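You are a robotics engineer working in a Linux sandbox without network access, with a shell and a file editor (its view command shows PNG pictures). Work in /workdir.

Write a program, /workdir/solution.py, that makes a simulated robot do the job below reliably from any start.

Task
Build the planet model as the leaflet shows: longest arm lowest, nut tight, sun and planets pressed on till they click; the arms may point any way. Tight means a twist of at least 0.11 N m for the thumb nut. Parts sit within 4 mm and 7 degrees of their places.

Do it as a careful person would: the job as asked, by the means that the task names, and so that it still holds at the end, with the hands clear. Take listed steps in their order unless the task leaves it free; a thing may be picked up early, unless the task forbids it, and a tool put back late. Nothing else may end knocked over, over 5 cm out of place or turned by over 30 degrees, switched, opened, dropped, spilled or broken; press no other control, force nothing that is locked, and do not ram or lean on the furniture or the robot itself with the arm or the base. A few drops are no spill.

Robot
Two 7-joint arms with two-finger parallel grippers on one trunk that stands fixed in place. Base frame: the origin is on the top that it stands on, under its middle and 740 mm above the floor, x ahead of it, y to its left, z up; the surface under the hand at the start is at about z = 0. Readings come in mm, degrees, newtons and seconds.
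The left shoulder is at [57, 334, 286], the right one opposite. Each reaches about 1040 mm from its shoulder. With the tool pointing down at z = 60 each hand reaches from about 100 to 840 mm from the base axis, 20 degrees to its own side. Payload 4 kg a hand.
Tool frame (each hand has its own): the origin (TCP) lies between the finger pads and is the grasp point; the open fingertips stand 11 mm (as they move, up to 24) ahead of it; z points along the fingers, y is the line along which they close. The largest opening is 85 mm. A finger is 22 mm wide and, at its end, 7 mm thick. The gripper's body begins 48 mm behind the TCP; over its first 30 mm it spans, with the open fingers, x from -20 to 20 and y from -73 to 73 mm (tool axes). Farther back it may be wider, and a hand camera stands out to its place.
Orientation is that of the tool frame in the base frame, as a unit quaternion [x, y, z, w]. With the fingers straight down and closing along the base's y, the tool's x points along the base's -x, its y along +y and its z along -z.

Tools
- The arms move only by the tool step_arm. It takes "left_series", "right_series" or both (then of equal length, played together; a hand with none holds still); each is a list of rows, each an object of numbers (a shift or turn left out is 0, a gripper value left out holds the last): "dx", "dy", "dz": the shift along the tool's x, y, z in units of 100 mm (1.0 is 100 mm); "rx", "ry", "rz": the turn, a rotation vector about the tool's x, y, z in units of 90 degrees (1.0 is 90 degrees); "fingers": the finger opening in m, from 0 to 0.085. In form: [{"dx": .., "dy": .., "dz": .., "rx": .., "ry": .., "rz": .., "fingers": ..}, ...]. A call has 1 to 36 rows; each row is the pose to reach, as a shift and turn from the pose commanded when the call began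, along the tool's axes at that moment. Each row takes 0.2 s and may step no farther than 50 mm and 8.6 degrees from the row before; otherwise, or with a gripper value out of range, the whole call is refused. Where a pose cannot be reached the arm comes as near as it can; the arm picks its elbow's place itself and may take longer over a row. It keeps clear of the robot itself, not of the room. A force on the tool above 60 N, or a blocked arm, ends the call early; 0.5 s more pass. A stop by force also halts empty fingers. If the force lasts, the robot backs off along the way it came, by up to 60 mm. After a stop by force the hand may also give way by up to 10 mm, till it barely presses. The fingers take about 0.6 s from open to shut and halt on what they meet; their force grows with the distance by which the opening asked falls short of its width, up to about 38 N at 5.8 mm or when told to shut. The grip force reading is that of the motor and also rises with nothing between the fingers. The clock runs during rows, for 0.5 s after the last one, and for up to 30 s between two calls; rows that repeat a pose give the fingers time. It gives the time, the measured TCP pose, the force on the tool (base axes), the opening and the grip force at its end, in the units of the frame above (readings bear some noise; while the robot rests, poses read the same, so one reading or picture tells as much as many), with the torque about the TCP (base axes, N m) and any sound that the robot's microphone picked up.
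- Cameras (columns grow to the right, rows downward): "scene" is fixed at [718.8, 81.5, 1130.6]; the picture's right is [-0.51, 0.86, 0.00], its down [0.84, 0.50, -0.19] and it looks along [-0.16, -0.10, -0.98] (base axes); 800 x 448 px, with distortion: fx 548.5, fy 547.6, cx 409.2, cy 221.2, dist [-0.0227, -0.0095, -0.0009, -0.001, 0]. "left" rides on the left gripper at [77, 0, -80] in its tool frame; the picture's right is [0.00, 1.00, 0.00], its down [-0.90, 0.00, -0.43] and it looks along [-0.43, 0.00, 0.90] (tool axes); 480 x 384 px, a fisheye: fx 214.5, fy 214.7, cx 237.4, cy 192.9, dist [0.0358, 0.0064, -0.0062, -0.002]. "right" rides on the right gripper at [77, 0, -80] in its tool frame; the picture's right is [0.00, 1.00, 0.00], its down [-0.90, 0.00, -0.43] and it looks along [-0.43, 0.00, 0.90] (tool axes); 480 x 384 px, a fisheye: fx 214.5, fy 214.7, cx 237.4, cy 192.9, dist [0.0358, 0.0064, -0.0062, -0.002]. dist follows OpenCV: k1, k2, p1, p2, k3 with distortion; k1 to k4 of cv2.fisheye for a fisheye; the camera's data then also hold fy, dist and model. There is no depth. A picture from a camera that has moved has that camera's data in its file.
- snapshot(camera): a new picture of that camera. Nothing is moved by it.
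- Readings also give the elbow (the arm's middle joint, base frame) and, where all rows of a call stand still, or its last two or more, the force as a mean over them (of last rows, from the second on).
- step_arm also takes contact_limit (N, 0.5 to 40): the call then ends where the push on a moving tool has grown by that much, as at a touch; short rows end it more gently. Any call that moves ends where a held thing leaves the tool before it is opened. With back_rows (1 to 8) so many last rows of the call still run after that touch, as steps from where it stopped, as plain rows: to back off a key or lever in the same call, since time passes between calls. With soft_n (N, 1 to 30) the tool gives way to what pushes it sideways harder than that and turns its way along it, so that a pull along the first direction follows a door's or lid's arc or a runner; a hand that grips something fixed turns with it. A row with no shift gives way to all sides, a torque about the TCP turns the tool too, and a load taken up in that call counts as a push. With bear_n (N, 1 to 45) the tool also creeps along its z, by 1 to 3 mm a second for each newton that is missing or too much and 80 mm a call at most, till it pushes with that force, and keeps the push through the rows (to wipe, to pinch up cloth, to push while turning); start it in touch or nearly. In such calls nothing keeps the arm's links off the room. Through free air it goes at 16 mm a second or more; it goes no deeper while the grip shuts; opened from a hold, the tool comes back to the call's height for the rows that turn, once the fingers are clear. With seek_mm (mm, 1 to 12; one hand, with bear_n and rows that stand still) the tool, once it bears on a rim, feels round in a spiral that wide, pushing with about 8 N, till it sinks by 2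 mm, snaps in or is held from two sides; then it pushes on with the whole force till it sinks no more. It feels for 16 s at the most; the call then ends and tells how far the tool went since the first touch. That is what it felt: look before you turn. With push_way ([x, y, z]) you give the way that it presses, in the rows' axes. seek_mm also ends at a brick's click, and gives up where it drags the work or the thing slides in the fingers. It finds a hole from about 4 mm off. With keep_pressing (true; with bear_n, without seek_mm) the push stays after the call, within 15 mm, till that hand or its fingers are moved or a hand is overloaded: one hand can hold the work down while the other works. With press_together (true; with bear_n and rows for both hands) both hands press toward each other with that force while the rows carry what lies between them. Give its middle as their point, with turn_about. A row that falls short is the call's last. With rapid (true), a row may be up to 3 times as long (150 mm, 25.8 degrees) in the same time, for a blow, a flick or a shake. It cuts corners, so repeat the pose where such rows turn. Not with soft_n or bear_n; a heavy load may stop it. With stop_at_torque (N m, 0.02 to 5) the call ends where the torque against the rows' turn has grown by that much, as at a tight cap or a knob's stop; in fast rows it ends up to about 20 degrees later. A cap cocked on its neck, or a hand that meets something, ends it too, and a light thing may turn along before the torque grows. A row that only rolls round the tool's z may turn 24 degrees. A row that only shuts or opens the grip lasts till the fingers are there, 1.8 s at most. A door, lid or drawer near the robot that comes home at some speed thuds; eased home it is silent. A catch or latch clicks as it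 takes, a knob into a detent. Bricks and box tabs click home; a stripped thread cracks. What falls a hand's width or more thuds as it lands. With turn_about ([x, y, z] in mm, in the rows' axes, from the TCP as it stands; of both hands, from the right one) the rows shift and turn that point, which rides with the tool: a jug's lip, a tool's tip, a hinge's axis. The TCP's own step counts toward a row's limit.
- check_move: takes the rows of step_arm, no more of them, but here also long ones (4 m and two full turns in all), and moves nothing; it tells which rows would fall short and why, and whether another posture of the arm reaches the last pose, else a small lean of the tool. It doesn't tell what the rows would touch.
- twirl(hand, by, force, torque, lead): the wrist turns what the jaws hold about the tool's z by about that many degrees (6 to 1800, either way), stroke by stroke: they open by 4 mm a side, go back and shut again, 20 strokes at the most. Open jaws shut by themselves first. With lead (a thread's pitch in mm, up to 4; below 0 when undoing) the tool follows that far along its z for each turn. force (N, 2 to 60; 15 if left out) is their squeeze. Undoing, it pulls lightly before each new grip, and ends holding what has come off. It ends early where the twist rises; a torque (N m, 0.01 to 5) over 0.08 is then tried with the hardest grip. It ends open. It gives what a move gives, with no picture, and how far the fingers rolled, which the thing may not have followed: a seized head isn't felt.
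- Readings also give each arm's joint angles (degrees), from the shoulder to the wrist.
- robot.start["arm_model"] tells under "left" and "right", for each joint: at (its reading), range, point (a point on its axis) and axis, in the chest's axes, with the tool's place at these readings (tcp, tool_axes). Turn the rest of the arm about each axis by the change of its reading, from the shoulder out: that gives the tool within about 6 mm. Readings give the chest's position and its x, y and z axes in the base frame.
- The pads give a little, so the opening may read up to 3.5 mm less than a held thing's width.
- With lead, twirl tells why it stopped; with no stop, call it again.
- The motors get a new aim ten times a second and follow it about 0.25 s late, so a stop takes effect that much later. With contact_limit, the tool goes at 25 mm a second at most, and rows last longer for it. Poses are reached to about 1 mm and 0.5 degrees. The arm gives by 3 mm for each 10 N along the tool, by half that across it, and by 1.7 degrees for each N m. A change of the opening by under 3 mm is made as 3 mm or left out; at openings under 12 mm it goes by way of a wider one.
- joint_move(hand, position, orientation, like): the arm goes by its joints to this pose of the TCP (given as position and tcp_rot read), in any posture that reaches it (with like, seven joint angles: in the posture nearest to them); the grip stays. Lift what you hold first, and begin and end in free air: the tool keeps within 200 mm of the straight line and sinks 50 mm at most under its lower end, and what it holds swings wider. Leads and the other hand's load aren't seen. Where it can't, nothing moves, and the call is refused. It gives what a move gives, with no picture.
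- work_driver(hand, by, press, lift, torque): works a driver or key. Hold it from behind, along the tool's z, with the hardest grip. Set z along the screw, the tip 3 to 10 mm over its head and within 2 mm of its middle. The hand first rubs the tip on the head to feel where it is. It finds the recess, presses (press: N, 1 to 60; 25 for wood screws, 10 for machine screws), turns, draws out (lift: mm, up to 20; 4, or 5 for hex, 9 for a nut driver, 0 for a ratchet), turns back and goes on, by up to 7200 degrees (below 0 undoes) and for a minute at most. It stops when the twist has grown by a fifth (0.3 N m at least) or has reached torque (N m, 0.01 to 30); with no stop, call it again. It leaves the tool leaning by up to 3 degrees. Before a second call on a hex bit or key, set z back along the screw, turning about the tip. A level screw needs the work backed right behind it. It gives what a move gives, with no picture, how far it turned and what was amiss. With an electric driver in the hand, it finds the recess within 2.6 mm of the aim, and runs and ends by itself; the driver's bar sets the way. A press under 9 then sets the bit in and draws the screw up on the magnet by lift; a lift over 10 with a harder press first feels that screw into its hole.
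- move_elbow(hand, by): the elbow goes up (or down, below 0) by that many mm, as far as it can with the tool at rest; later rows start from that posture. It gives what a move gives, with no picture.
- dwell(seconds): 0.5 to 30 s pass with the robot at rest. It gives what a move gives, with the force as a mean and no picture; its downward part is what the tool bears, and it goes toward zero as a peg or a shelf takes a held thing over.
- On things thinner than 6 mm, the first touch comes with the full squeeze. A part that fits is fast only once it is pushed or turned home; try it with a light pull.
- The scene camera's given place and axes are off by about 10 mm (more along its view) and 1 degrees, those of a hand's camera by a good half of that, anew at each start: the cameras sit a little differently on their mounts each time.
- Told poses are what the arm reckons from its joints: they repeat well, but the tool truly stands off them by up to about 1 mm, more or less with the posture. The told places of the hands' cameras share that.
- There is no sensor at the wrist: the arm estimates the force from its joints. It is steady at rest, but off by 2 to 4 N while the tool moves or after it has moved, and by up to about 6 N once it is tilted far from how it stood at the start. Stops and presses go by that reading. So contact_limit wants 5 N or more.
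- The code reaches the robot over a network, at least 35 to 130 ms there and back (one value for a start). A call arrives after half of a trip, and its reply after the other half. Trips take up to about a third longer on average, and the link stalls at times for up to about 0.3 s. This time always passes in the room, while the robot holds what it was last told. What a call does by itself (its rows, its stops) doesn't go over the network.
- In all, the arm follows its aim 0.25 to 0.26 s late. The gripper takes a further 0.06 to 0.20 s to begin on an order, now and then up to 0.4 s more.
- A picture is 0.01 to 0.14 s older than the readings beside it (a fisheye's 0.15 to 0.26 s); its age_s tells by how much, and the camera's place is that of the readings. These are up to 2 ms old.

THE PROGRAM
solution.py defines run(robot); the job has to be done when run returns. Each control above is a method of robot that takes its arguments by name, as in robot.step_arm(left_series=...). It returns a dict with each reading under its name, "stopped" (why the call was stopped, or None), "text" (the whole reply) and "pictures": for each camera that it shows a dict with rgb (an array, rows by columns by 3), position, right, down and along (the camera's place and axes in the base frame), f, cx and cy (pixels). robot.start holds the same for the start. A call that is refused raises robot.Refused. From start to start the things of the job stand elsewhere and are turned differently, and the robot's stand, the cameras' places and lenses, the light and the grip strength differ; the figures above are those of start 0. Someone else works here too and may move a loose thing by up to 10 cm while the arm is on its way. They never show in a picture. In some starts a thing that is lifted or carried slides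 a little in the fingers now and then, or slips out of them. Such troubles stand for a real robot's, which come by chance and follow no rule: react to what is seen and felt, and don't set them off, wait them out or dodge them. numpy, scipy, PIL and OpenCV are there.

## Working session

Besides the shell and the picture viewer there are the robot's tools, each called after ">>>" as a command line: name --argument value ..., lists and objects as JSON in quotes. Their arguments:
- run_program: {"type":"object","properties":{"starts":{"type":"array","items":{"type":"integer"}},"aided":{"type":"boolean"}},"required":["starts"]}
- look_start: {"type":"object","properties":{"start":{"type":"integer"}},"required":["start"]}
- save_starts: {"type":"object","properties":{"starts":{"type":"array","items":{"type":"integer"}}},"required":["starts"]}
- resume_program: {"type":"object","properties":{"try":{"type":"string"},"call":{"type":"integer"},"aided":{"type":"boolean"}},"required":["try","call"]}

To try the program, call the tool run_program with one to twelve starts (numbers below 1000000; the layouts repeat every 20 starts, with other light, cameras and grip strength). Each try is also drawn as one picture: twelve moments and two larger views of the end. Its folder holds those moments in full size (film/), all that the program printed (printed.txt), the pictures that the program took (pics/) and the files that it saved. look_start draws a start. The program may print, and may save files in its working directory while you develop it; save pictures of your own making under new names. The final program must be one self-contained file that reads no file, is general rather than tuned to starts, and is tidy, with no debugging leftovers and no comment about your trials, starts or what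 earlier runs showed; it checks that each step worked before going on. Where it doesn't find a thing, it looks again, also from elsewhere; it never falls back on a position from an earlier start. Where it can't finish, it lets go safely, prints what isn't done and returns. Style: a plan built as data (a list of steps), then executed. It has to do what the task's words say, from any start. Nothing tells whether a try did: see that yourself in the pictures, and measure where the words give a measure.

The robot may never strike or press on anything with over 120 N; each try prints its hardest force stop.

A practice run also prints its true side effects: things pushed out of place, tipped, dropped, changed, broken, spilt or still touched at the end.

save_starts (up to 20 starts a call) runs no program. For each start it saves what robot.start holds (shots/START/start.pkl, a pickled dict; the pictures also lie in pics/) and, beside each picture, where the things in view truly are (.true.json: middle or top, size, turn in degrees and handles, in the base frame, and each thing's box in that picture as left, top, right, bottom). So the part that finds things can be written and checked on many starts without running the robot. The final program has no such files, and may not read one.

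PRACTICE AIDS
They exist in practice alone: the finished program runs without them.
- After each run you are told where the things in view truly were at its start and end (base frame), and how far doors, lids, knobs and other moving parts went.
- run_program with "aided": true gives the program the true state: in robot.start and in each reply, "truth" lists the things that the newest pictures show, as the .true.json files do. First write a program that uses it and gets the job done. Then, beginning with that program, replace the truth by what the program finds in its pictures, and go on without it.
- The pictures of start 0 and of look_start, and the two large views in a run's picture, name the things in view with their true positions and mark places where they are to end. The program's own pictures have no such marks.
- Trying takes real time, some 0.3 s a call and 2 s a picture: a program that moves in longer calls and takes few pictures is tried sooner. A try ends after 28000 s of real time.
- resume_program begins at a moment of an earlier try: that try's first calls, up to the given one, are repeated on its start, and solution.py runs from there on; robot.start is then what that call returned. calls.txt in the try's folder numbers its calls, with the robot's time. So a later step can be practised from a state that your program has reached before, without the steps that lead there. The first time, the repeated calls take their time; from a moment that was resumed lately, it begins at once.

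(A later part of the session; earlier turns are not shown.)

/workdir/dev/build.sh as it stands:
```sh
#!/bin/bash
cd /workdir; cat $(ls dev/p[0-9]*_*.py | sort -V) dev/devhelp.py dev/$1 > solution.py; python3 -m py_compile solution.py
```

View /tmp/m.png

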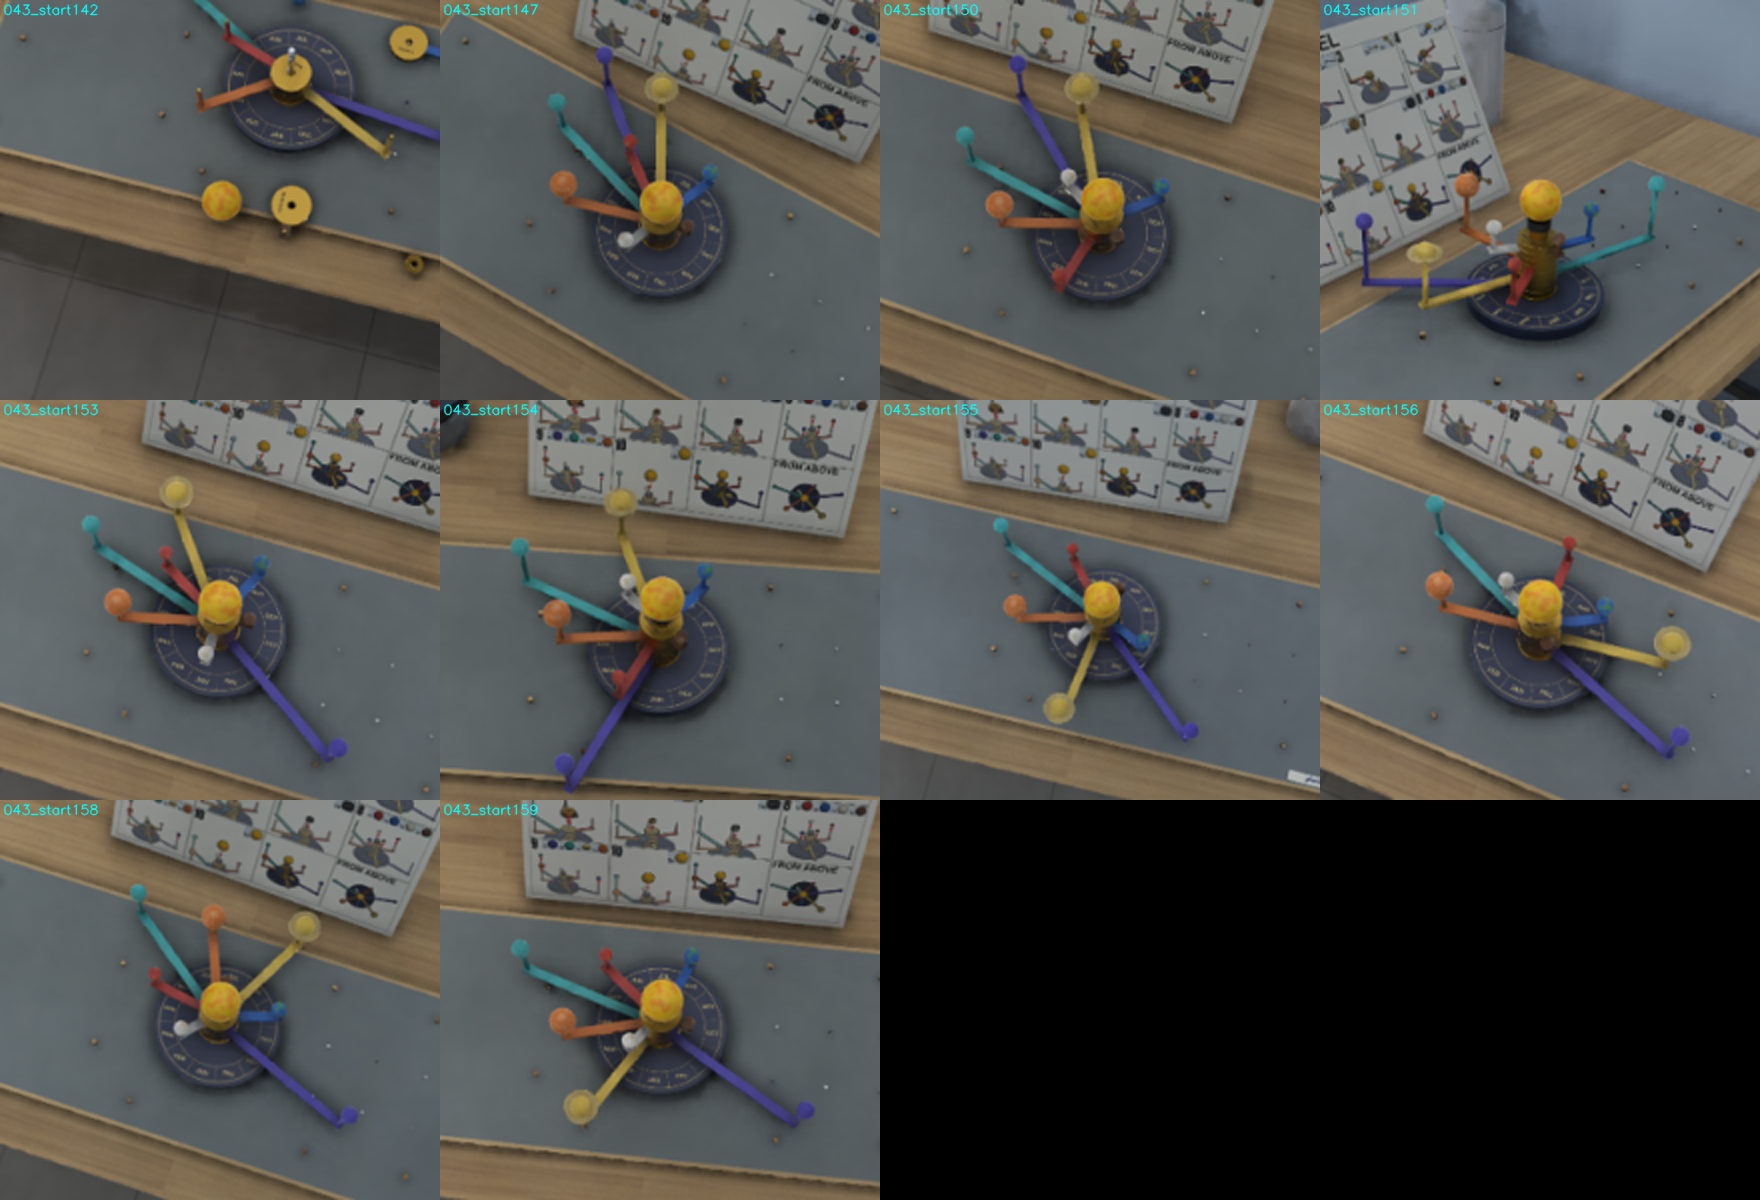

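```bash
cd /workdir/dev; cat p8_skills.py
```

```text
# ---------------------------------------------------------------- finding, taking and turning over parts

OPENING = 16.0
MOST_LEAN = 47.0
GOOD_GRASP = 25.0


Grasp = collections.namedtuple("Grasp", "cost hand pose width")


class NoRoom(Trouble):
    """Other things keep the gripper from a part."""


class Handling(Workshop):
    """What the hands do with loose parts."""

    def loose_parts(self):
        return [part for part in self.parts.values() if not part.mounted and not part.holder]

    def base_filling(self, radius):
        spots = [(x, y) for x, y in itertools.product(range(-80, 81, 8), repeat=2) if math.hypot(x, y) < radius - 5]
        return np.array([[*(self.post + (x, y, DIAL_TOP - 8)), 8.0] for x, y in spots])

    def ground(self, part):
        """A part cannot lie deeper than on the dial, the mat or the table."""
        on_dial = norm((part.pose.p - self.post)[:2]) < DIAL_RADIUS - 8
        lowest = (DIAL_TOP if on_dial else self.room.floor_height(part.pose.p, -8)) + part.half_height
        part.pose = part.pose.shifted(UP * max(0.0, lowest - part.pose.p[2]))

    def search_plan(self, plan, parts):
        for part in parts:
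            part.pose = part.search(plan)
            if part.pose:
                self.ground(part)
                plan.take_out(part)

    def find(self, views, wanted, middle, reach):
        """Search the views for these loose parts, within reach of a point; those not found become unknown."""
        for part in wanted:
            part.last_seen, part.pose = part.pose.p if part.pose else part.last_seen, None
        bench = self.room.bench
        self.pegs = self.pegs[np.abs(bench.to_local(self.pegs[:, :3]) - bench.to_local(middle)).max(1) > reach / 2]
        for arms in (True, False):
            known = np.concatenate([self.obstacles(), self.base_filling(DIAL_RADIUS)])
            plan = Plan(views, self.room, known, middle, reach)
            self.search_plan(plan, [part for part in wanted if isinstance(part, Arm) == arms])
        pegs = plan.pegs()
        self.pegs = np.concatenate([self.pegs, pegs[np.linalg.norm(pegs[:, :2] - middle[:2], axis=1) < 0.7 * reach]])
        missing = [part for part in wanted if not part.pose]
        if missing and norm(middle - self.post) < reach + DIAL_RADIUS:
            known = np.concatenate([self.obstacles(), self.base_filling(HUB_RADIUS + 5)])
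            self.search_plan(Plan(views, self.room, known, self.post, 2 * DIAL_RADIUS, self.post), missing)

    def take_stock(self):
        """Calibrate both cameras, look over the whole table and find every part."""
        views = self.find_room()
        for hand in self.hands:
            views += self.calibrate(hand) + self.survey(hand)
        self.room = Room(views, self.post, self.room.columns)
        self.find(views, self.loose_parts(), self.post, 1400)

    def is_gone(self, views, part):
        others = self.obstacles(without=[part])
        colour, seen = part.colour([view.without(others) for view in views], part.pose)
        return seen > 0.5 and colour < 0.2

    def review(self, views, part, middle, reach=170.0):
        """Find a part anew, and with it any neighbour that is no longer where it was."""
        moved = [other for other in self.loose_parts() if other is part or not other.pose
                 or norm(other.pose.p - middle) < reach and self.is_gone(views, other)]
        self.find(views, moved, middle, reach)

    def search_for(self, part):
        """Look for a lost part round where it was, and then all over the table and from all sides under the model."""
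        if part.last_seen is not None:
            below = at_height(part.last_seen, 0)
            views = [view for aside in (-70, 70) for view in self.look_at(below, 300, aside=aside)]
            self.review(views, part, part.last_seen, 260)
        for distance, rows in ((290, 5), (220, 8)):
            if not part.pose:
                views = [view for hand in self.hands for view in self.survey(hand, distance, rows)]
                views += [view for angle in range(distance, distance + 360, 90)
                          for view in self.look_at(self.post + 70 * heading(angle), distance)]
                self.review(views, part, self.post, 1400)
        if not part.pose:
            part.not_at.clear()
            raise Trouble(f"{part.name} is nowhere to be seen")

    def locate(self, part):
        """Measure from close by how a loose part lies; returns the views."""
        for _ in range(4):
            if not part.pose:
                self.search_for(part)
            before, grasp = part.pose, self.choose_grasp(part, rough=True)
            hands, yaw = ([grasp.hand], yaw_of(grasp.pose.R)) if grasp else (None, None)
            views = [view for aside in (-50, 50)
                     for view in self.look_at(before.p, 165, hands, yaw, aside) or self.look_at(before.p, 165)]
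            self.review(views, part, before.p)
            if part.pose and norm(part.pose.p - before.p) < 25:
                if isinstance(part, Ball):
                    self.orient_ball(part, views, before)
                return views
            part.not_at.append(before.p)
        raise Trouble(f"{part.name} is not where it seemed to be")

    def orient_ball(self, ball, views, before):
        """A socket that does not show from above points downward: as it did before, or straight down."""
        others = self.obstacles(without=[ball])
        socket = ball.find_socket([view.without(others) for view in views], ball.pose.p)
        if socket is not None:
            ball.pose = Pose(ball.pose.p, turn_onto(-UP, socket))
        elif not isinstance(ball, RingedBall):
            axis = before.R[:, 2] if before.R[2, 2] < 0.93 else UP
            ball.pose = Pose(ball.pose.p, turn_onto(UP, unit(at_height(axis, max(axis[2], 0.45)))))

    def pin_of(self, part):
        """The top of the pin or post that a part goes on."""
        arm = self.parts.get(f"{part.name} arm")
        return arm.pose.to_world(arm.pin) if arm else at_height(self.post, POST_TOP)

    def reach_over(self, hand, point):
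        """The room that an arm has with its tool pointing down at a point."""
        return self.arm_room(hand, Pose(point + UP * 25, tool_axes(self.outward(hand, point))))

    def choose_grasp(self, part, rough=False, ignoring=()):
        """The best way to take a part that the gripper has room for, or None."""
        others, everything = self.obstacles(without=[part, *ignoring]), self.obstacles(without=ignoring)
        handicap = {hand: 6 * rank + 50 * (self.reach_over(hand, self.pin_of(part)) < 7)
                    for rank, hand in enumerate(self.nearer_hands(part.pose.p))}
        best, chosen = np.inf, None
        for cost, pose, width in sorted(part.grips(), key=lambda grip: grip[0]):
            if cost >= best or rough and best < GOOD_GRASP:
                break
            cost += 25 * sum(turned(pose.R, poor.R) < 25 and norm((pose.p - poor.p)[:2]) < 12
                             for poor in part.poor_grips)
            tight, gap = pose.shifted(UP * 3 * rough), width + OPENING
            if (cost >= best or self.gripper_room(tight, width, others) < 0
                    or self.gripper_room(tight, gap, everything) < 0):
                continue
            cost += 3 * max(0, 6 - self.gripper_room(pose.shifted(UP * 6), gap, others))
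            for hand in self.hands:
                to_turn = turned(pose.R, hand.pose.R) if norm(hand.pose.p - pose.p) < 200 else 180
                total = cost + handicap[hand] + to_turn / 30
                if total < best:
                    slack = min(self.arm_room(hand, backed(pose, by)) for by in (0, 45, 145))
                    total += max(0, 25 - slack) / 3
                    if (slack > 2 and total < best
                            and min(self.gripper_room(backed(pose, by), gap, everything) for by in (15, 30, 45)) > 0):
                        best, chosen = total, Grasp(total, hand, pose, width)
        return chosen

    def pick(self, part):
        """Take a loose part and lift it; a last look from above it tells whether it is still there."""
        views = self.locate(part)
        grasp = self.choose_grasp(part)
        if not grasp:
            self.pegs = self.pegs[np.linalg.norm(self.pegs[:, :3] - part.pose.p, axis=1) > 60]
            grasp = self.choose_grasp(part)
        if not grasp:
            raise NoRoom(f"there is no room to take {part.name}")
        _, hand, pose, width = grasp
        part.poor_grips.append(pose)
        self.travel(hand, backed(pose, 45), width + OPENING)
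        view, planned = hand.look(), part.pose
        if self.is_gone([view], part):
            part.last_seen, part.pose, part.poor_grips = planned.p, None, []
            raise Trouble(f"{part.name} has been moved")
        others = self.obstacles(without=[part])
        part.pose = part.fit_once([seen.without(others) for seen in views + [view]], planned, (2.5, 1.5))[0]
        pose = pose.shifted(at_height(part.pose.p - planned.p, 0))
        if isinstance(part, Ball) and angle_between(part.pose.R[:, 2], UP) < 5:
            part.pose = Pose(part.pose.p)
        hand.move(backed(pose, 22))
        touched = hand.feel(pose, 7)["stopped"]
        if touched and norm(hand.pose.p - pose.p) > 2.5:
            hand.move(backed(pose, 45))
            raise Trouble(f"the fingers met something beside {part.name}")
        hand.settle(backed(hand.pose, 0.7) if touched else pose, 0.7)
        hand.fingers(0)
        if not width - 3.8 < hand.gap < width + 1.8:
            held = hand.gap
            hand.fingers(width + OPENING)
            hand.move(backed(pose, 45))
            part.not_at += [part.pose.p] * (held < 9)
            raise Trouble(f"the fingers shut to {held:.0f} mm instead of holding {part.name}")
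        part.holder, part.width, part.grip = hand, hand.gap, hand.pose.inverse() @ part.pose
        part.grip.p[1] *= isinstance(part, Arm) and width == BAR_WIDTH
        part.taken, part.stood_upright = part.grip.p, part.pose.R[2, 2] > 0.985
        part.not_at.clear()
        self.lift(hand)
        part.poor_grips.clear()

    def lift(self, hand, by=45.0):
        """Straight up if that is free, else back along the fingers."""
        ways = [[hand.pose.shifted(UP * by)], [hand.pose.shifted(UP * 2), backed(hand.pose, by).shifted(UP * 2)]]
        hand.move(*next((way for way in ways if self.is_free(hand, way, hand.gap)), ways[1]))
        self.check_hold(hand)

    def check_hold(self, hand):
        for part in self.held_by(hand):
            if hand.gap < part.width - 3.0:
                part.last_seen, part.pose, part.holder = hand.pose.p, None, None
                raise Trouble(f"{part.name} slipped out of the fingers")

    def let_go(self, part, resting, opening=OPENING):
        """Open a little so that the part comes to rest between the fingers, then further, and draw back."""
        hand = part.holder
        part.pose, part.holder = resting, None
        hand.fingers(max(part.width + 4, 12), 4)
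        hand.fingers(part.width + opening)
        self.lift(hand)

    def showing_poses(self, ball):
        """Poses in which the hands face each other, with a held ball before the free hand's camera."""
        holder, viewer = ball.holder, self.other(ball.holder)
        side, obstacles = np.sign(holder.links.column[1]), self.obstacles()
        for y, x, height in itertools.product((0, -80, 80), (450, 510, 390, 570), (250, 310, 370)):
            frame = Pose((x, y, height), turn([0, 25, 0]))
            looking = frame @ Pose((0, side * 60, 0), tool_axes(side * 90, 90))
            axes, nearby = frame.R @ tool_axes(-side * 90, 80), backed(looking, 110)
            showing = Pose(looking.to_world([62, 0, -15 + 2 * max(0, ball.radius - 12)]) - axes @ ball.grip.p, axes)
            if (all(self.arm_room(hand, pose, False) > 8 and self.room_at(hand, pose, obstacles, gap) > 15
                    for hand, pose, gap in ((holder, showing, None), (viewer, looking, 85), (viewer, nearby, 85)))
                    and self.way_to(holder, showing) and self.way_to(viewer, nearby, 85, False)):
                return showing, looking
        raise Trouble(f"there is no room to look under {ball.name}")

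    def inspect_socket(self, ball):
        """Show a held ball to the other hand's camera, to see which way its socket points."""
        holder, viewer = ball.holder, self.other(ball.holder)
        showing, looking = self.showing_poses(ball)
        self.travel(holder, showing)
        ball.fit_in_hand(holder.look())
        self.travel(viewer, backed(looking, 110), 85, mind_other=False)
        viewer.move(looking)
        view = viewer.look()
        viewer.move(backed(looking, 110))
        self.check_hold(holder)
        socket = ball.find_socket([view], ball.middle_from_below(view, (holder.pose @ ball.grip).p))
        if socket is None:
            axis = ball.grip.R[:, 2]
            hidden = unit(at_height(axis + [1e-3, 0, 0], max(axis[2], 0.0)))
            ball.grip, ball.stood_upright = Pose(ball.grip.p, turn_onto(UP, hidden)), False
        elif angle_between(socket @ holder.pose.R, -ball.grip.R[:, 2]) > ball.socket_doubt or not ball.stood_upright:
            ball.grip, ball.stood_upright = Pose(ball.grip.p, turn_onto(-UP, socket @ holder.pose.R)), False

    def righted(self, part):
        """The tool's axes and height that leave a held part on the mat as nearly upright as the fingers allow."""
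        axis = part.grip.R[:, 2] * (np.sign(-part.grip.R[2, 2]) if isinstance(part, Ring) else 1)
        righting = rotvec_of(turn_onto(axis, -UP))
        may_fall = 3.5 if norm(righting) > 45 or not isinstance(part, Ball) else -0.4
        for share in np.linspace(min(1, 50 / (norm(righting) + 1e-6)), 0, 20):
            R = POINTING_DOWN @ turn(share * righting)
            balls = part.filling(Pose(np.zeros(3), R) @ part.grip)
            lowest_part = (balls[:, 2] - balls[:, 3]).min()
            lowest_finger = (box_points(gripper_boxes(part.width + 4)) @ R.T)[..., 2].min()
            if lowest_part - lowest_finger < may_fall:
                break
        height = BOARD_TOP - min(lowest_part + 0.3, lowest_finger - 0.6)
        return R, height, height + lowest_part - BOARD_TOP

    def roomy_spots(self, hand):
        """Spots of the mat, first those that are free all round, handy for both hands and near this one."""
        inner, obstacles = self.room.board[:2] - 35, self.obstacles()
        spots = plan_grid(self.room.bench, -inner, inner, 35, BOARD_TOP).reshape(-1, 3)
        apart = np.linalg.norm(spots[:, None, :2] - obstacles[:, :2], axis=-1)
        roomy = np.minimum.reduce([apart.min(1) * 3, apart[:, obstacles[:, 2] > 20].min(1),
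                                   self.room.wall_distance(spots) - 40,
                                   np.linalg.norm(spots - self.post, axis=1) - DIAL_RADIUS])
        awkward = sum((np.abs(np.linalg.norm(spots - either.links.column, axis=1) - 510) - 130).clip(0)
                      for either in self.hands)
        merit = roomy.clip(max=110) - awkward / 5 - np.linalg.norm(spots - hand.pose.p, axis=1) / 25
        return spots[np.argsort(-merit - 999 * (roomy > 30))][:50]

    def regrasp_cost(self, part, pose):
        """How good the next grasp of a held part would be if it lay at this pose."""
        held = part.holder
        part.holder, part.pose = None, pose
        grasp = self.choose_grasp(part)
        part.holder = held
        return grasp.cost if grasp else 999.0

    def set_down(self, part):
        """Put a held part on the mat, more upright than it was, where it can be taken better."""
        hand, obstacles = part.holder, self.obstacles()
        R, height, fall = self.righted(part)
        choices = []
        for spot, yaw in itertools.product(self.roomy_spots(hand), (0, 180, 90, -90, 45, -45, 135, -135)):
            axes = turn(UP * (self.outward(hand, spot) + yaw)) @ R
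            pose = Pose(at_height(spot - axes @ part.grip.p, height), axes)
            if (sum(spot is choice[1] for choice in choices) < 3 and self.arm_room(hand, pose) > 8
                    and self.room_at(hand, pose.shifted(UP * 6), obstacles, part.width + OPENING) > 4
                    and self.can_stay(hand, pose.shifted(UP * 30), room=15)
                    and self.way_to(hand, pose.shifted(UP * 15))):
                choices.append((self.regrasp_cost(part, (pose @ part.grip).shifted(-UP * fall)), spot, pose))
                if choices[-1][0] < GOOD_GRASP + 3 * len(choices) or len(choices) > 20:
                    break
        if not choices:
            raise Trouble(f"there is no room to put {part.name} down")
        pose = min(choices, key=lambda choice: choice[0])[2]
        self.travel(hand, pose.shifted(UP * 15))
        hand.move(pose.shifted(UP * 5))
        hand.feel(pose, 6, 1.5)
        self.let_go(part, (hand.pose @ part.grip).shifted(-UP * fall))
```

```bash
cd /workdir/dev; cat lg.sh; cat /workdir/runs/043_start151/printed.txt | cut -c1-200; grep -n "collar" /workdir/runs/043_start151/log.txt | cut -c1-220 | head -60
```

```text
#!/bin/bash
# lg.sh run from to [full]
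f=$(ls -d /workdir/runs/$1/ | head -1)log.txt
awk -v a=${2:-0} -v b=${3:-99999} '$1+0>=a && $1+0<=b' $f | sed -e 's/\[\[.*\]\]//' -e "s/{'[lr][a-z_]*': /{/" -e 's/  */ /g' | if [ -z "$4" ]; then grep -v " #\| view "; else cat; fi | cut -c1-${W:-220}
392   the right hand did not get there: stopped in row 6 (right hand): the held thing left the tool; the commanded pose is now the measured one
395   Mars arm slipped out of the fingers
676   collar is not to be seen at its place
697   collar is not to be seen at its place
1305   the left hand did not get there: stopped in row 9 (left hand): the held thing left the tool; the commanded pose is now the measured one
1306   Mars slipped out of the fingers
2257 end 1553 calls 236 views
94:129    search collar scores 0.94 0.36 0.36 q 0.72 <[662.2 206.9   9.8] tilt25@-13 x@14>
557:587 STEP 8 put the collar on the post after call 426
558:587   = is_on  collar -> False  (0.0s)
559:587  > pick collar
560:587  > locate collar
561:587   = choose_grasp  collar -> [34.85 left <[662.8 206.7  30.3] tilt170@167 x@-13> 21.60]  (0.6s)
567:600    search collar scores 0.84 q 0.74 <[662.1 206.3   9.1] tilt21@-10 x@21>
568:600   = locate  collar -> [v86 v87] <[662.1 206.3   9.1] tilt21@-10 x@21> (1.3s)
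569:600   = choose_grasp  collar -> [33.68 left <[665.1 206.3  29.4] tilt180@0 x@0> 21.60]  (0.4s)
579:612   = pick  collar -> None <[-3.  -0.  20.3] tilt157@7 x@-13>20.4 (1.8s)
581:613   = fit_in_hand collar v89 -> 0.64 <[-3.4 -0.1 19.7] tilt156@6 x@-13> (0.0s)
582:613   = best_goal  collar [[-2.32 <[480.6 -19.9 125.8] tilt0@0 x@0>] [-3.16 <[480.6 -19.9 125.8] tilt0@0 x@10>] [-3.99 <[480.6 -19.9 125.8] tilt0@0 x@20>] [-4.82 <[480.6 -19.9 125.8] tilt0@0 x@30>] [-5.66 <[480.6 -19
583:613  > thread_on collar
587:618   = fit_in_hand collar v90 -> 0.31 <[-3.5  0.  25.8] tilt153@6 x@-14> (0.0s)
591:621   = fit_in_hand collar v91 -> 0.41 <[-3.9 -0.  31.1] tilt150@5 x@-14> (0.0s)
595:623   = fit_in_hand collar v92 -> 0.45 <[-4.1 -0.  31.3] tilt151@5 x@-14> (0.0s)
608:649   = thread_on  collar <[480.6 -19.9 125.8] tilt0@0 x@-60> -> None  (0.6s)
612:652  > confirm collar
614:653   = shows_at collar [v93] <[480.9 -20.1 106.8] tilt0@0 x@-60> -> True  (0.0s)
616:653   = shows_at collar [v93] <[480.9 -20.1 106.8] tilt0@0 x@-60> -> False  (0.0s)
623:664   = shows_at collar [v94] <[480.9 -20.1 106.8] tilt0@0 x@-60> -> True  (0.0s)
625:664   = shows_at collar [v94] <[480.9 -20.1 106.8] tilt0@0 x@-60> -> False  (0.0s)
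635:674   = shows_at collar [v97] <[480.5 -19.7 106.8] tilt0@0 x@-60> -> True  (0.0s)
637:674   = shows_at collar [v97] <[480.5 -19.7 106.8] tilt0@0 x@-60> -> False  (0.0s)
640:676   = shows_at collar [v98] <[480.5 -19.7 106.8] tilt0@0 x@-60> -> True  (0.0s)
642:676   = shows_at collar [v98] <[480.5 -19.7 106.8] tilt0@0 x@-60> -> False  (0.0s)
643:676 PRINT   collar is not to be seen at its place
651:684  > confirm collar
654:686   = shows_at collar [v101] <[480.5 -19.6 106.8] tilt0@0 x@0> -> True  (0.0s)
656:686   = shows_at collar [v101] <[480.5 -19.6 106.8] tilt0@0 x@0> -> False  (0.0s)
666:695   = shows_at collar [v104] <[480.7 -19.7 106.8] tilt0@0 x@0> -> True  (0.0s)
668:695   = shows_at collar [v104] <[480.7 -19.7 106.8] tilt0@0 x@0> -> False  (0.0s)
671:697   = shows_at collar [v105] <[480.7 -19.7 106.8] tilt0@0 x@0> -> True  (0.0s)
673:697   = shows_at collar [v105] <[480.7 -19.7 106.8] tilt0@0 x@0> -> False  (0.0s)
674:697 PRINT   collar is not to be seen at its place
675:697   = is_on  collar -> False  (0.8s)
676:697  > pick collar
677:697  > locate collar
678:697  > search_for collar
683:702    search collar scores 0.96 q 0.94 <[372.7 149.4  13.2] tilt0@-35 x@0>
684:702   = search_for  collar -> None  (0.6s)
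685:702   = choose_grasp  collar -> [9.70 left <[372.7 149.4  33.3] tilt180@0 x@-35> 21.60]  (0.1s)
694:718    search collar scores 0.95 q 0.86 <[373.4 148.2  13.8] tilt0@-129 x@0>
695:718   = locate  collar -> [v108 v109] <[373.4 148.2  14. ] tilt0@-129 x@0> (1.3s)
696:718   = choose_grasp  collar -> [3.80 left <[373.4 148.2  33.3] tilt180@0 x@-30> 21.60]  (0.5s)
704:728   = pick  collar -> None <[ 0.2  0.  19.5] tilt180@-15 x@-30>22.0 (1.9s)
706:729   = fit_in_hand collar v111 -> 0.74 <[-0.1 -0.  19.1] tilt180@-5 x@-30> (0.0s)
707:729   = best_goal  collar [[-0.81 <[480.7 -19.7 125.8] tilt0@0 x@0>] [-1.64 <[480.7 -19.7 125.8] tilt0@0 x@10>] [-2.47 <[480.7 -19.7 125.8] tilt0@0 x@20>] [-3.31 <[480.7 -19.7 125.8] tilt0@0 x@30>] [-4.14 <[480.7 -19
708:729  > thread_on collar
711:733   = fit_in_hand collar v112 -> 0.78 <[-0.   0.  19.2] tilt180@2 x@-30> (0.0s)
718:739   = thread_on  collar <[480.7 -19.7 125.8] tilt0@0 x@-10> -> None  (0.2s)
722:742  > confirm collar
724:743   = shows_at collar [v113] <[480.6 -21.5 106.8] tilt0@0 x@-10> -> True  (0.0s)
726:743   = shows_at collar [v113] <[480.6 -21.5 106.8] tilt0@0 x@-10> -> True  (0.0s)
727:743   = confirm  collar left -> None  (0.0s)
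728:743 PRINT done: put the collar on the post
```

```bash
cd /workdir/dev; cat p6_model.py
```

```text
# ---------------------------------------------------------------- the model's parts, and finding them

HUB_RADIUS, HUB_HEIGHT, BAR_WIDTH = 25.0, 9.1, 12.0
COLLAR_SEAT = FIRST_SEAT + 8 * HUB_HEIGHT + 6.0
NUT_SEAT, THREAD_LENGTH, THREAD_PITCH = COLLAR_SEAT + 13.0, 6.0, 1.0
GRIP_PITCHES = (0, -10, 10, -20, 20, -32, 32, -45, 45, 60)
PLAN_STEP = 1.5
CLEAR_CONTRAST = (0.35, 0.15, 0.2)


class Plan:
    """The table and the board, or else the dial, seen from above at several heights, without the known things."""

    def __init__(self, views, room, known, middle, reach, dial=None):
        self.views = [view.without(np.concatenate([known, room.leaflet_filling()])) for view in views]
        self.bench, middle = room.bench, room.bench.to_local(middle)[:2]
        self.low = np.maximum(middle - reach, np.maximum(room.table[0], -room.board[:2] - 260) - 30)
        self.grid = plan_grid(room.bench, self.low, np.minimum(middle + reach, room.table[1] + 30), PLAN_STEP, 0.0)
        self.grid[..., 2] = room.floor_height(self.grid)
        local = room.bench.to_local(self.grid)[..., :2]
        off_board = (np.abs(local) - room.board[:2]).max(-1)
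        on_table = ((local > room.table[0]) & (local < room.table[1])).all(-1)
        self.room, self.likely = room, on_table * np.interp(off_board, (140, 200), (1.0, 0.6))
        self.free, self.pictures = (room.wall_distance(self.grid) > 0).astype(np.uint8), {}
        if dial is not None:
            self.grid[..., 2] = DIAL_TOP
            self.likely = 0.8 * (np.linalg.norm(self.grid[..., :2] - dial[:2], axis=-1) < DIAL_RADIUS)

    def pixels(self, points):
        return (self.bench.to_local(points)[..., :2] - self.low)[..., ::-1] / PLAN_STEP

    def tones(self, height):
        if height not in self.pictures:
            self.pictures[height] = plan_picture(self.views, self.grid + UP * height, 330)
        return np.where(self.free[..., None], self.pictures[height], np.float32("nan"))

    def peaks(self, score, least, apart):
        """The places where a score is at its highest, best first."""
        score = disc(score, 0, 0.2 * apart) * self.likely
        highest = score == ndimage.maximum_filter(score, 2 * int(apart / PLAN_STEP) + 1)
        cells = np.argwhere(highest & (score > least))
        return sorted(((score[tuple(cell)], self.grid[tuple(cell)]) for cell in cells), key=lambda peak: -peak[0])

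    def floors(self, spot):
        """The heights on which a thing at this spot may rest: at the board's edge, the table and the board."""
        return {spot[2]} if spot[2] > BOARD_TOP else {self.room.floor_height(spot, margin) for margin in (-8, 8)}

    def pegs(self):
        """Small things that stand on the mat, as balls."""
        tones = self.tones(4)
        middle, round_it = seen_mean(tones, 0, 2), seen_mean(tones, 6.5, 9.5)
        on_mat = disc(likeness(tones, (-0.15, 0, 0), (0.5, 0.08, 0.08)), 6.5, 9.5)
        score = contrast(middle, round_it) * np.isfinite(middle[..., 0]) * on_mat ** 3
        return np.reshape([[*(spot + UP * 4), 4.0] for _, spot in self.peaks(score, 0.4, 6) if spot[2] > 0], (-1, 4))

    def take_out(self, part):
        for ball in part.filling():
            cv2.circle(self.free, whole_numbers(self.pixels(ball[:3])), round(ball[3] / PLAN_STEP + 1), 0, -1)


def disc(image, inner, outer):
    return ring_mean(image, inner / PLAN_STEP, outer / PLAN_STEP)


def seen_mean(tones, inner, outer):
    seen = disc(np.isfinite(tones).astype(np.float32), inner, outer)
    return disc(np.nan_to_num(tones), inner, outer) / np.where(seen > 0.4, seen, np.float32("nan"))


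def all_round(image, distance):
    """Twelve copies of a plan's picture, shifted this far in all directions."""
    shifts = whole_numbers(circle(np.zeros(3), UP, distance / PLAN_STEP, 12)[0][:, :2])
    return [np.roll(image, shift, (0, 1)) for shift in shifts]


def contrast(a, b):
    """From 0 for equal tones towards 1 for clearly different ones."""
    return np.tanh(np.nan_to_num(np.linalg.norm((a - b) / CLEAR_CONTRAST, axis=-1), nan=0.6))


def ring_filling(radius, size, count):
    return np.column_stack([circle(np.zeros(3), UP, radius, count)[0], np.full(count, size)])


def seen_share(views, points, tone, spread):
    """How much these points have a tone in the views, and the share of them that is visible."""
    tones = np.concatenate([view.tones(points(view.eye)) for view in views])
    visible = np.isfinite(tones[:, 0])
    return likeness(tones, tone, spread).sum() / max(visible.sum(), 1), visible.mean()


class Part:
    """A piece of the model. Its frame lies in the middle of its body, with z along its hole."""

    hole, leeway, least_sure = 0.0, (4, 4, 3, 0.01, 0.01, 0.01), 0.27
    leeway_in_hand = (0.5, 0.15, 0.7, 0.01, 0.01, 0.01)

    def __init__(self, name, radius, half_height, tone, spread):
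        self.name, self.radius, self.half_height, self.tone, self.spread = name, radius, half_height, tone, spread
        self.balls, self.depth = np.array([[0, 0, 0, radius]]), min(half_height - 1.5, 9.0)
        self.pose = self.last_seen = self.holder = self.grip = self.taken = self.width = None
        self.mounted = self.clicked = self.stood_upright = False
        self.not_at, self.poor_grips = [], []

    def filling(self, pose=None):
        """Balls (x, y, z, radius) that fill the part."""
        return np.column_stack([(pose or self.pose).to_world(self.balls[:, :3]), self.balls[:, 3]])

    def colour(self, views, pose):
        """How much of the part's colour is at a pose, and how much of that place the views show."""
        return seen_share(views, lambda eye: circle(pose.p, eye - pose.p, 0.55 * self.radius, 16)[0],
                          self.tone, self.spread)

    def shows_at(self, views, pose):
        colour, seen = self.colour(views, pose)
        return seen > 0.15 and colour > 0.25

    def match(self, plan):
        """How much each place of the plan has this part's colour and hole, and differs from all that is round it."""
        rim_height = self.half_height * (2 if self.hole else 1)
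        tones = plan.tones(min((9, 13, 24), key=lambda height: abs(height - rim_height)))
        body = (self.hole and self.hole + 1.5, 0.8 * self.radius)
        inside, near = seen_mean(tones, *body), seen_mean(tones, 0, 2)
        apart = np.sort([contrast(beside, inside) for beside in all_round(near, self.radius + 3.5)], 0)[1:4].mean(0)
        blurred = 0.85 * likeness(tones, 0.65 * np.array(self.tone), self.spread) * (self.radius < 10)
        score = disc(np.maximum(likeness(tones, self.tone, self.spread), blurred), *body) * apart
        return score * np.clip(0.6 + 0.6 * np.nan_to_num(inside - near)[..., 0], 0.6, 1) if self.hole else score

    def candidates(self, plan):
        return [(score, Pose(at_height(spot, floor + self.half_height)))
                for score, spot in plan.peaks(self.match(plan), 0.2, self.radius) for floor in plan.floors(spot)]

    def ways_to_lie(self, pose):
        return [pose]

    def fit_once(self, views, pose, reaches):
        return fit_pose(views, self.outline, pose, self.leeway, reaches)

    def fit(self, views, pose):
        """The part's pose from its outline, beginning with each way in which it may lie there."""
        best, chosen = 0.0, pose
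        for guess in self.ways_to_lie(pose):
            fitted, quality = self.fit_once(views, guess, (6, 4, 2.5))
            if quality > best + 0.02:
                best, chosen = quality, fitted
            if best > 0.85:
                break
        return self.fit_once(views, chosen, (2.5, 1.5))

    def search(self, plan):
        """The likeliest pose in a plan, or None; the place where the part was seen last counts for more."""
        sure, chosen, last = self.least_sure, None, self.last_seen
        candidates = [(score * (1.4 if last is not None and norm(rough.p - last) < 12 else 1), rough)
                      for score, rough in self.candidates(plan)
                      if all(norm(rough.p - spot) > 10 for spot in self.not_at)]
        for score, rough in sorted(candidates, key=lambda entry: -entry[0])[:8]:
            if score > sure:
                pose, quality = self.fit(best_views(plan.views, rough.p, 3), rough)
                if score * quality > sure:
                    sure, chosen = score * quality, pose
        return chosen

    def fit_in_hand(self, view):
        """Correct how the part sits between the fingers: near where it was taken, unless it has slid."""
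        guess, spread = view.tool @ Pose(self.taken, self.grip.R), np.r_[self.leeway_in_hand, 30 / self.radius]
        pose, quality = fit_pose([view], self.outline, guess, spread, (5, 3, 2, 1.5), view.tool.R)
        if quality < 0.55 or norm(pose.p - guess.p) > 1.3:
            tries = [fit_pose([view], self.outline, guess.shifted(view.tool.R[:, 2] * slid),
                              spread * (2.5, 1, 4, 1, 1, 1, 1), (7, 4, 2.5, 1.5), view.tool.R) for slid in (0, 5)]
            pose, quality = max(tries + [(pose, quality - 0.03)], key=lambda entry: entry[1])
            if quality > 0.3:
                self.taken = view.tool.to_local(pose.p)
        if quality > 0.3:
            self.grip = view.tool.inverse() @ pose
        return quality

    def hole_axes(self):
        return [self.pose.R[:, 2]]

    def grips(self):
        """Ways to take the part as (cost, the tool's pose, width), the fingers as nearly along its hole as can be."""
        for axis in self.hole_axes():
            for yaw, pitch in itertools.product([*range(0, 360, 15), bearing(axis), bearing(-axis)], GRIP_PITCHES):
                R = tool_axes(yaw, pitch)
                left_over = angle_between(axis, -R[:, 2]) + 60 * abs(axis @ R[:, 1])
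                for depth, offset in itertools.product(sorted({self.depth, 3.5, 1.0}), (0, -3, 3, -6, 6)):
                    tcp = self.pose.p - R @ [offset, 0, tip_reach(2 * self.radius) - depth]
                    cost = (left_over + 0.25 * abs(pitch) + 0.25 * offset ** 2
                            + 1.5 * (self.depth - depth) + 20 * (depth < 3))
                    yield cost, Pose(tcp, R), 2 * self.radius


class Ball(Part):
    """The socket opens towards -z."""

    socket_doubt = 16.0  # degrees by which the socket's direction may be misjudged

    def __init__(self, name, radius, tone, spread, socket=2.3, pin_depth=6.0):
        super().__init__(name, radius, radius - 0.3, tone, spread)
        self.body, self.socket, self.pin_depth = radius, socket, pin_depth

    @property
    def rise(self):
        """How high the mounted ball's middle is over the top of its pin."""
        return self.half_height - self.pin_depth

    def outline(self, eye):
        return sphere_outline(np.zeros(3), self.radius, eye)

    def shows_at(self, views, pose):
        """The colour alone does not tell: the bar under a planet has it too."""
        colour, seen = self.colour(views, pose)
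        leeway = (1.5, 1.5, 1.5, 0.01, 0.01, 0.01)
        return seen > 0.15 and colour * fit_pose(views, self.outline, pose, leeway, (5, 3, 2, 1.5))[1] > 0.33

    def middle_from_below(self, view, guess):
        """Where the other hand's camera sees the held ball; the two hands disagree by a few millimetres."""
        def body(eye):
            return sphere_outline(np.zeros(3), self.body, eye)

        starts = [guess, *circle(guess, view.eye - guess, 2.5, 6)[0]]
        fits = [fit_pose([view.uncovered()], body, Pose(start), (2, 2, 2, 0.01, 0.01, 0.01), (6, 4, 3, 2))
                for start in starts]
        return max(fits, key=lambda fit: fit[1])[0].p

    def find_socket(self, views, middle):
        """The direction from the ball's middle to a dark spot of the socket's size, or None where none is seen."""
        directions, sunk = all_directions(1500), self.body - (1.8 if self.holder else 0.5)
        apart = np.arccos(np.clip(directions @ directions.T, -1, 1)) * sunk / self.socket
        spot, round_it, points = apart < 0.75, (apart > 1.3) & (apart < 2.0), middle + sunk * directions
        darkness, weights = np.zeros(len(points)), np.full(len(points), 0.05)
        for view in views:
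            facing = (unit(view.eye - points) * directions).sum(1)
            light = (view.uncovered() if self.holder else view).tones(points)[:, 0]
            seen = np.isfinite(light) & (facing > 0.25)
            inside, outside = (area @ np.where(seen, light, 0) / np.maximum(area @ seen.astype(float), 1)
                               for area in (spot, round_it))
            weight = facing.clip(0) ** 2 * (spot @ seen.astype(float) > 0.7 * spot.sum(1))
            darkness, weights = darkness + weight * (outside - inside), weights + weight
        darkness /= weights
        if darkness.max() < (0.75 if self.holder else 0.4):
            return None
        return unit(((darkness - 0.7 * darkness.max()).clip(0) * (apart[darkness.argmax()] < 1.5)) @ directions)


class RingedBall(Ball):
    """Saturn: the radius is that of the ring."""

    leeway, leeway_in_hand, socket_doubt = (4, 4, 3, 10, 10, 0.01), (0.5, 0.15, 0.7, 0.01, 4, 0.01), 5.5

    def __init__(self, name, radius, tone, spread):
        super().__init__(name, radius, tone, spread)
        self.body, self.half_height = 12.0, 11.7
        self.balls = np.concatenate([[[0, 0, 0, self.body]], ring_filling(radius - 2.5, 2.5, 24)])

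    def outline(self, eye):
        rim = arc(np.zeros(3), UP, self.radius, eye, 180 if abs(unit(eye)[2]) > 0.65 else 135, 48)
        return joined(rim, arc(np.zeros(3), eye, self.body, UP * eye[2] + 1e-3, 75, 16))

    def ways_to_lie(self, pose):
        return [pose] + [Pose(pose.p, turn(25 * heading(angle))) for angle in range(0, 360, 60)]


class Ring(Part):
    """The collar or the nut; either way up will do."""

    hole, leeway, least_sure = 4.5, (4, 4, 3, 12, 12, 12), 0.13
    leeway_in_hand = (0.6, 0.15, 0.8, 0.5, 4, 0.01)

    def __init__(self, name, radius, half_height, seat, tone, spread):
        super().__init__(name, radius, half_height, tone, spread)
        self.seat, self.balls = seat, ring_filling(radius - half_height + 1, half_height, 10)

    def outline(self, eye):
        return drum_outline(self.radius, self.half_height, self.hole, eye)

    def match(self, plan):
        """A ring's rim may melt into its shadow; its hole, darker than all round it, tells it as well."""
        tones = plan.tones(13)
        light = np.nan_to_num(seen_mean(tones, 0, 2)[..., 0], nan=0.0)
        darker = np.sort(all_round(light, self.hole + 3), 0)[1] - light
        colour = disc(likeness(tones, self.tone, self.spread), self.hole + 1.5, 0.8 * self.radius)
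        return np.maximum(super().match(plan), colour * np.clip(darker / 0.4, 0, 1))

    def ways_to_lie(self, pose):
        leaning = [Pose(pose.p + UP * 2, turn(30 * heading(angle))) for angle in range(0, 360, 45)]
        on_edge = [Pose(pose.p + UP * (self.radius - self.half_height), turn(90 * heading(angle)))
                   for angle in range(0, 180, 30)]
        return [pose] + leaning + on_edge

    def fit_once(self, views, pose, reaches):
        """A flat ring stays flat. The fit counts for less if it leans, or if the hole does not show dark."""
        flat, dark = pose.R[2, 2] > 0.9999, []
        pose, quality = fit_pose(views, self.outline, pose, Part.leeway if flat else self.leeway, reaches)
        for view in views:
            facing = unit(pose.to_local(view.eye))[2]
            face = pose.to_world(UP * math.copysign(self.half_height, facing))
            hole, rim = (view.tones(circle(face, pose.R[:, 2], radius, 12)[0])[:, 0].mean() for radius in (2, 7.5))
            dark.append(np.clip((rim - hole) / 0.4, 0, 1) if abs(facing) > 0.4 else 0.6)
        return pose, quality * (0.5 + 0.5 * np.mean(np.nan_to_num(dark, nan=0.6))) * (1.0 if flat else 0.88)

    def shows_at(self, views, pose):
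        leeway = (1, 1, 1.5, 0.01, 0.01, 0.01)
        return super().shows_at(views, pose) and fit_pose(views, self.outline, pose, leeway, (3, 2, 1.5))[1] > 0.44

    def hole_axes(self):
        return [axis for axis in (self.pose.R[:, 2], -self.pose.R[:, 2]) if axis[2] > -0.3]


class Arm(Part):
    """The bar runs along x; at its end the riser carries the pin for the planet."""

    hole, leeway, least_sure = 4.5, (4, 4, 4, 8, 8, 4), 0.18
    leeway_in_hand = (0.7, 0.5, 1.0, 2, 5, 2)

    def __init__(self, name, level, reach, tone, spread):
        super().__init__(name, HUB_RADIUS, HUB_HEIGHT / 2, (0.1, 0.25, -0.76), (0.7, 0.08, 0.15))
        self.reach, self.bar_tone, self.bar_spread = reach, tone, spread
        self.seat = FIRST_SEAT + (level + 0.5) * HUB_HEIGHT
        self.pin = np.array([reach, 0, PIN_TOP - self.seat])
        bar = [(x, y, 0, 3) for x in np.arange(reach + 3, HUB_RADIUS, -5) for y in (-3, 3)]
        riser = [(reach, 0, z, 3) for z in np.arange(self.pin[2] - 3, 3, -4)]
        self.balls = np.concatenate([ring_filling(20.5, 4.5, 22), ring_filling(12, 4.5, 10), bar, riser])

    def bar_outline(self, eye, start):
        end = self.reach + 5
        return joined(*(line((start, y, z), (end, y, z), int(min(end - start, 100) / 3))
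                        for y in (-6, 6) for z in [-2.5 if eye[1] * y > 36 else 2.5]))

    def hub_outline(self, eye):
        return drum_outline(HUB_RADIUS - 0.25, self.half_height - 0.3, self.hole, eye)

    def outline(self, eye):
        return joined(self.hub_outline(eye), self.bar_outline(eye, HUB_RADIUS + 3))

    def pin_outline(self, eye):
        """The pin, the riser and the bar's end, counted from the pin's top."""
        foot, cap, root = -UP * 6, -UP * 2, -UP * min(self.pin[2] - 4, 50)
        points, directions = self.bar_outline(eye + self.pin, max(HUB_RADIUS + 3, self.reach - 30))
        return joined(rod_outline(root, foot, 3, eye, int(norm(root - foot) / 3)),
                      rod_outline(foot + UP, cap, 2, eye, 4), arc(cap, eye - cap, 2, UP, 80, 12),
                      (points - self.pin, directions))

    def whole_outline(self, eye):
        points, directions = self.pin_outline(eye - self.pin)
        return joined(self.outline(eye), (points + self.pin, directions))

    def colour(self, views, pose):
        hub = circle(pose.p, pose.R[:, 2], 0.55 * HUB_RADIUS, 16)[0]
        return seen_share(views, lambda eye: hub, self.tone, self.spread)

    def bar_colour(self, views, pose):
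        bar = pose.to_world(line((HUB_RADIUS + 3, 0, 2.5), (self.reach + 4, 0, 2.5), 30)[0])
        return seen_share(views, lambda eye: bar, self.bar_tone, self.bar_spread)

    def shows_at(self, views, pose):
        colour, seen = self.bar_colour(views, pose)
        return seen > 0.15 and colour > 0.25

    def ways_to_lie(self, pose):
        return [pose] + [Pose(at_height(pose.p, height), turn(14 * heading(angle)) @ pose.R)
                         for height in (11, 19) for angle in range(0, 360, 90)]

    def pin_shows(self, views, pose):
        """How well the views show brass where the pin would be."""
        near_pin = plan_grid(pose @ Pose(self.pin), (-3, -3), (4, 4), 1, -2).reshape(-1, 3)
        return np.mean([np.sort(likeness(view.tones(near_pin), self.tone, (0.7, 0.12, 0.25)))[-5:] for view in views])

    def fit(self, views, pose):
        """A shadow on the wood may pass for a short bar, but it has no brass pin on it."""
        fits = [super().fit(views, pose)]
        if self.reach > 2 * HUB_RADIUS:
            return fits[0]
        if self.pin_shows(views, fits[0][0]) < 0.8:
            spun = (fits[0][0] @ Pose(np.zeros(3), turn(UP * angle)) for angle in range(0, 360, 4))
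            fits.append(super().fit(views, max(spun, key=lambda guess: self.pin_shows(views, guess))))
        fits = [(fitted, quality * (0.6 + 0.4 * self.pin_shows(views, fitted))) for fitted, quality in fits]
        return max(fits, key=lambda fit: fit[1])

    def search(self, plan):
        return super().search(plan) or self.search_on_edge(plan)

    def search_on_edge(self, plan):
        """An arm that has tipped stands on its hub's rim: fit the hub, then try the bar all round it, both ways up."""
        brass, sure, chosen = disc(likeness(plan.tones(24), self.tone, (0.9, 0.15, 0.25)), 0, 20), 0.3, None
        spins = [flip @ turn(UP * angle) for flip in (np.eye(3), POINTING_DOWN) for angle in range(0, 360, 2)]

        def paint(pose):
            return self.bar_colour(views, pose)[0] * self.pin_shows(views, pose)

        for _, spot in plan.peaks(brass, 0.25, HUB_RADIUS)[:3]:
            views = best_views(plan.views, spot, 3)
            hubs = [fit_pose(views, self.hub_outline, Pose(spot + UP * HUB_RADIUS, turn(90 * heading(angle))),
                             (6, 6, 2, 6, 6, 12), (9, 6, 4, 2.5)) for angle in range(0, 180, 15)]
            hub = max(hubs, key=lambda fit: fit[1])[0]
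            for guess in sorted((Pose(hub.p, hub.R @ spin) for spin in spins), key=paint)[-6:]:
                pose, quality = fit_pose(views, self.whole_outline, guess, self.leeway, (6, 4, 2.5, 1.5))
                if quality * paint(pose) > sure:
                    sure, chosen = quality * paint(pose), pose
        return chosen

    def bar_scores(self, tones_at, hub):
        """For each whole degree of heading, how much a bar of this arm's colour stands out there."""
        along = np.linspace(HUB_RADIUS + 4, self.reach + 4, 30)
        lines = np.array([[(x, y, 0) for x in along] for y in (-3, 3, -10, 10)])
        seen = tones_at(hub + np.array([lines @ turn(UP * angle).T for angle in range(360)]))
        edges = likeness(seen[:, :2], self.bar_tone, self.bar_spread) * contrast(seen[:, :2], seen[:, 2:]) ** 2
        return np.sqrt(edges.mean(-1).prod(1))

    def candidates(self, plan):
        """Brass hubs, each with the headings in which this arm's bar may leave it."""
        tones, found = seen_mean(plan.tones(9), 0, 1), []
        for score, spot in plan.peaks(self.match(plan), 0.25, HUB_RADIUS):
            bar = self.bar_scores(lambda points: sample(tones, plan.pixels(points), np.nan), spot)
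            for angle in np.flatnonzero((bar == ndimage.maximum_filter1d(bar, 31, mode="wrap")) & (bar > 0.15)):
                found.append((score * bar[angle], Pose(spot + UP * self.half_height, turn(UP * angle))))
        return sorted(found, key=lambda entry: -entry[0])

    def grips(self):
        return self.flat_grips() if self.pose.R[2, 2] > 0.6 else self.edge_grips()

    def edge_grips(self):
        """By the hub's two faces, near its top."""
        for side, pitch in itertools.product((90, -90), GRIP_PITCHES):
            R = tool_axes(bearing(self.pose.R[:, 2]) + side, pitch)
            yield abs(pitch) / 2, backed(Pose(self.pose.p, R), tip_reach(HUB_HEIGHT) + 8), HUB_HEIGHT

    def flat_grips(self):
        """By the bar with the camera over the hub, or by the hub's rim; the tool follows the arm's tilt if it can."""
        tilt = rotvec_of(turn_onto(self.pose.R[:, 2], UP))
        post = self.pose.to_world(line((0, 0, 0), UP * (POST_TOP - self.seat), 25)[0])
        places = [(abs(x - 47) / 2, (x, 0, 0), 180, BAR_WIDTH) for x in (47, 40, 55, 70) if x < self.reach - 24]
        places += [(self.reach / 4 + abs(yaw) / 15, (0, 0, 0), yaw, 2 * HUB_RADIUS) for yaw in range(-180, 180, 15)]
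        leans = [(level, 0) for level in ((0, 0.5, 1) if norm(tilt) > 2 else (0,))]
        leans += [(0, pitch) for pitch in (12, -12, 24, -24)]
        for (cost, place, yaw, width), (level, pitch), depth in itertools.product(places, leans, (3.5, 2.5, 1.5)):
            R = turn(level * tilt) @ self.pose.R @ tool_axes(yaw, pitch)
            tip = self.pose.to_world(place) + self.pose.R[:, 2] * (11 * math.sin(math.radians(abs(pitch))) - depth)
            tool, boxes = Pose(tip - R[:, 2] * tip_reach(width), R), gripper_boxes(width)
            meets_post = box_distance(tool.to_local(post)[:, None], boxes[:, :3], boxes[:, 3:]).min() < 7.5
            bite = depth - width / 2 * abs(R[:, 1] @ self.pose.R[:, 2])  # how deep the shallower finger reaches
            if bite > -1:
                yield cost + level * norm(tilt) + 1.5 * abs(pitch) + 8 * (3.5 - bite) + 60 * meets_post, tool, width


def model_parts():
    """All parts by name, the easiest to tell first."""
    planets = {  # radius, its pin's distance from the post, tone, spread of the tone
        "Neptune": (10.3, 205, (-0.1, 0.14, 0.68), (0.7, 0.15, 0.2)),
        "Uranus": (10.3, 181, (0.1, -0.64, 0.0), (0.7, 0.2, 0.12)),
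        "Saturn": (19.8, 150, (0.2, 0.21, -0.68), (0.7, 0.08, 0.2)),
        "Jupiter": (15.3, 116, (0.1, 0.53, -0.47), (0.7, 0.12, 0.15)),
        "Mars": (7.8, 92, (-0.2, 0.83, -0.08), (0.7, 0.25, 0.15)),
        "Earth": (9.3, 73, (-0.15, -0.44, 0.35), (0.7, 0.2, 0.4)),
        "Venus": (8.6, 54, (0.55, 0.07, -0.04), (0.45, 0.08, 0.1)),
        "Mercury": (7.3, 36, (-0.55, 0.31, -0.24), (0.5, 0.08, 0.11))}
    parts = [Arm(f"{name} arm", level, *planet[1:]) for level, (name, planet) in enumerate(planets.items())]
    parts += [Ball("sun", 24.0, (0.1, 0.35, -1.05), (0.7, 0.18, 0.25), socket=4.0, pin_depth=13.0)]
    parts += [(RingedBall if name == "Saturn" else Ball)(name, radius, tone, spread)
              for name, (radius, _, tone, spread) in planets.items()]
    parts[-1:-1] = [Ring("collar", 10.8, 6.0, COLLAR_SEAT, (-0.05, 0.24, -0.68), (0.7, 0.08, 0.16)),
                    Ring("nut", 13.6, 7.0, NUT_SEAT + THREAD_LENGTH, (-0.7, 0.03, 0.02), (0.5, 0.07, 0.08))]
    return {part.name: part for part in parts}
```

```bash
cd /workdir/dev; awk 'length>120{print FILENAME": "FNR}' p[0-9]*_*.py; cat e0.py; ./build.sh e0.py; OMP_NUM_THREADS=1 python3 dry.py 0 | tail -5; cp ../solution.py old/solution_044.py; df -h /workdir | tail -1
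```

```text
0 OK t1457 cpu26 {} j6=16(stock) miss=0(end) wall=87(Earth) arms=131(Uranus)
/dev/vda        252G   11G   71G  14% /
```

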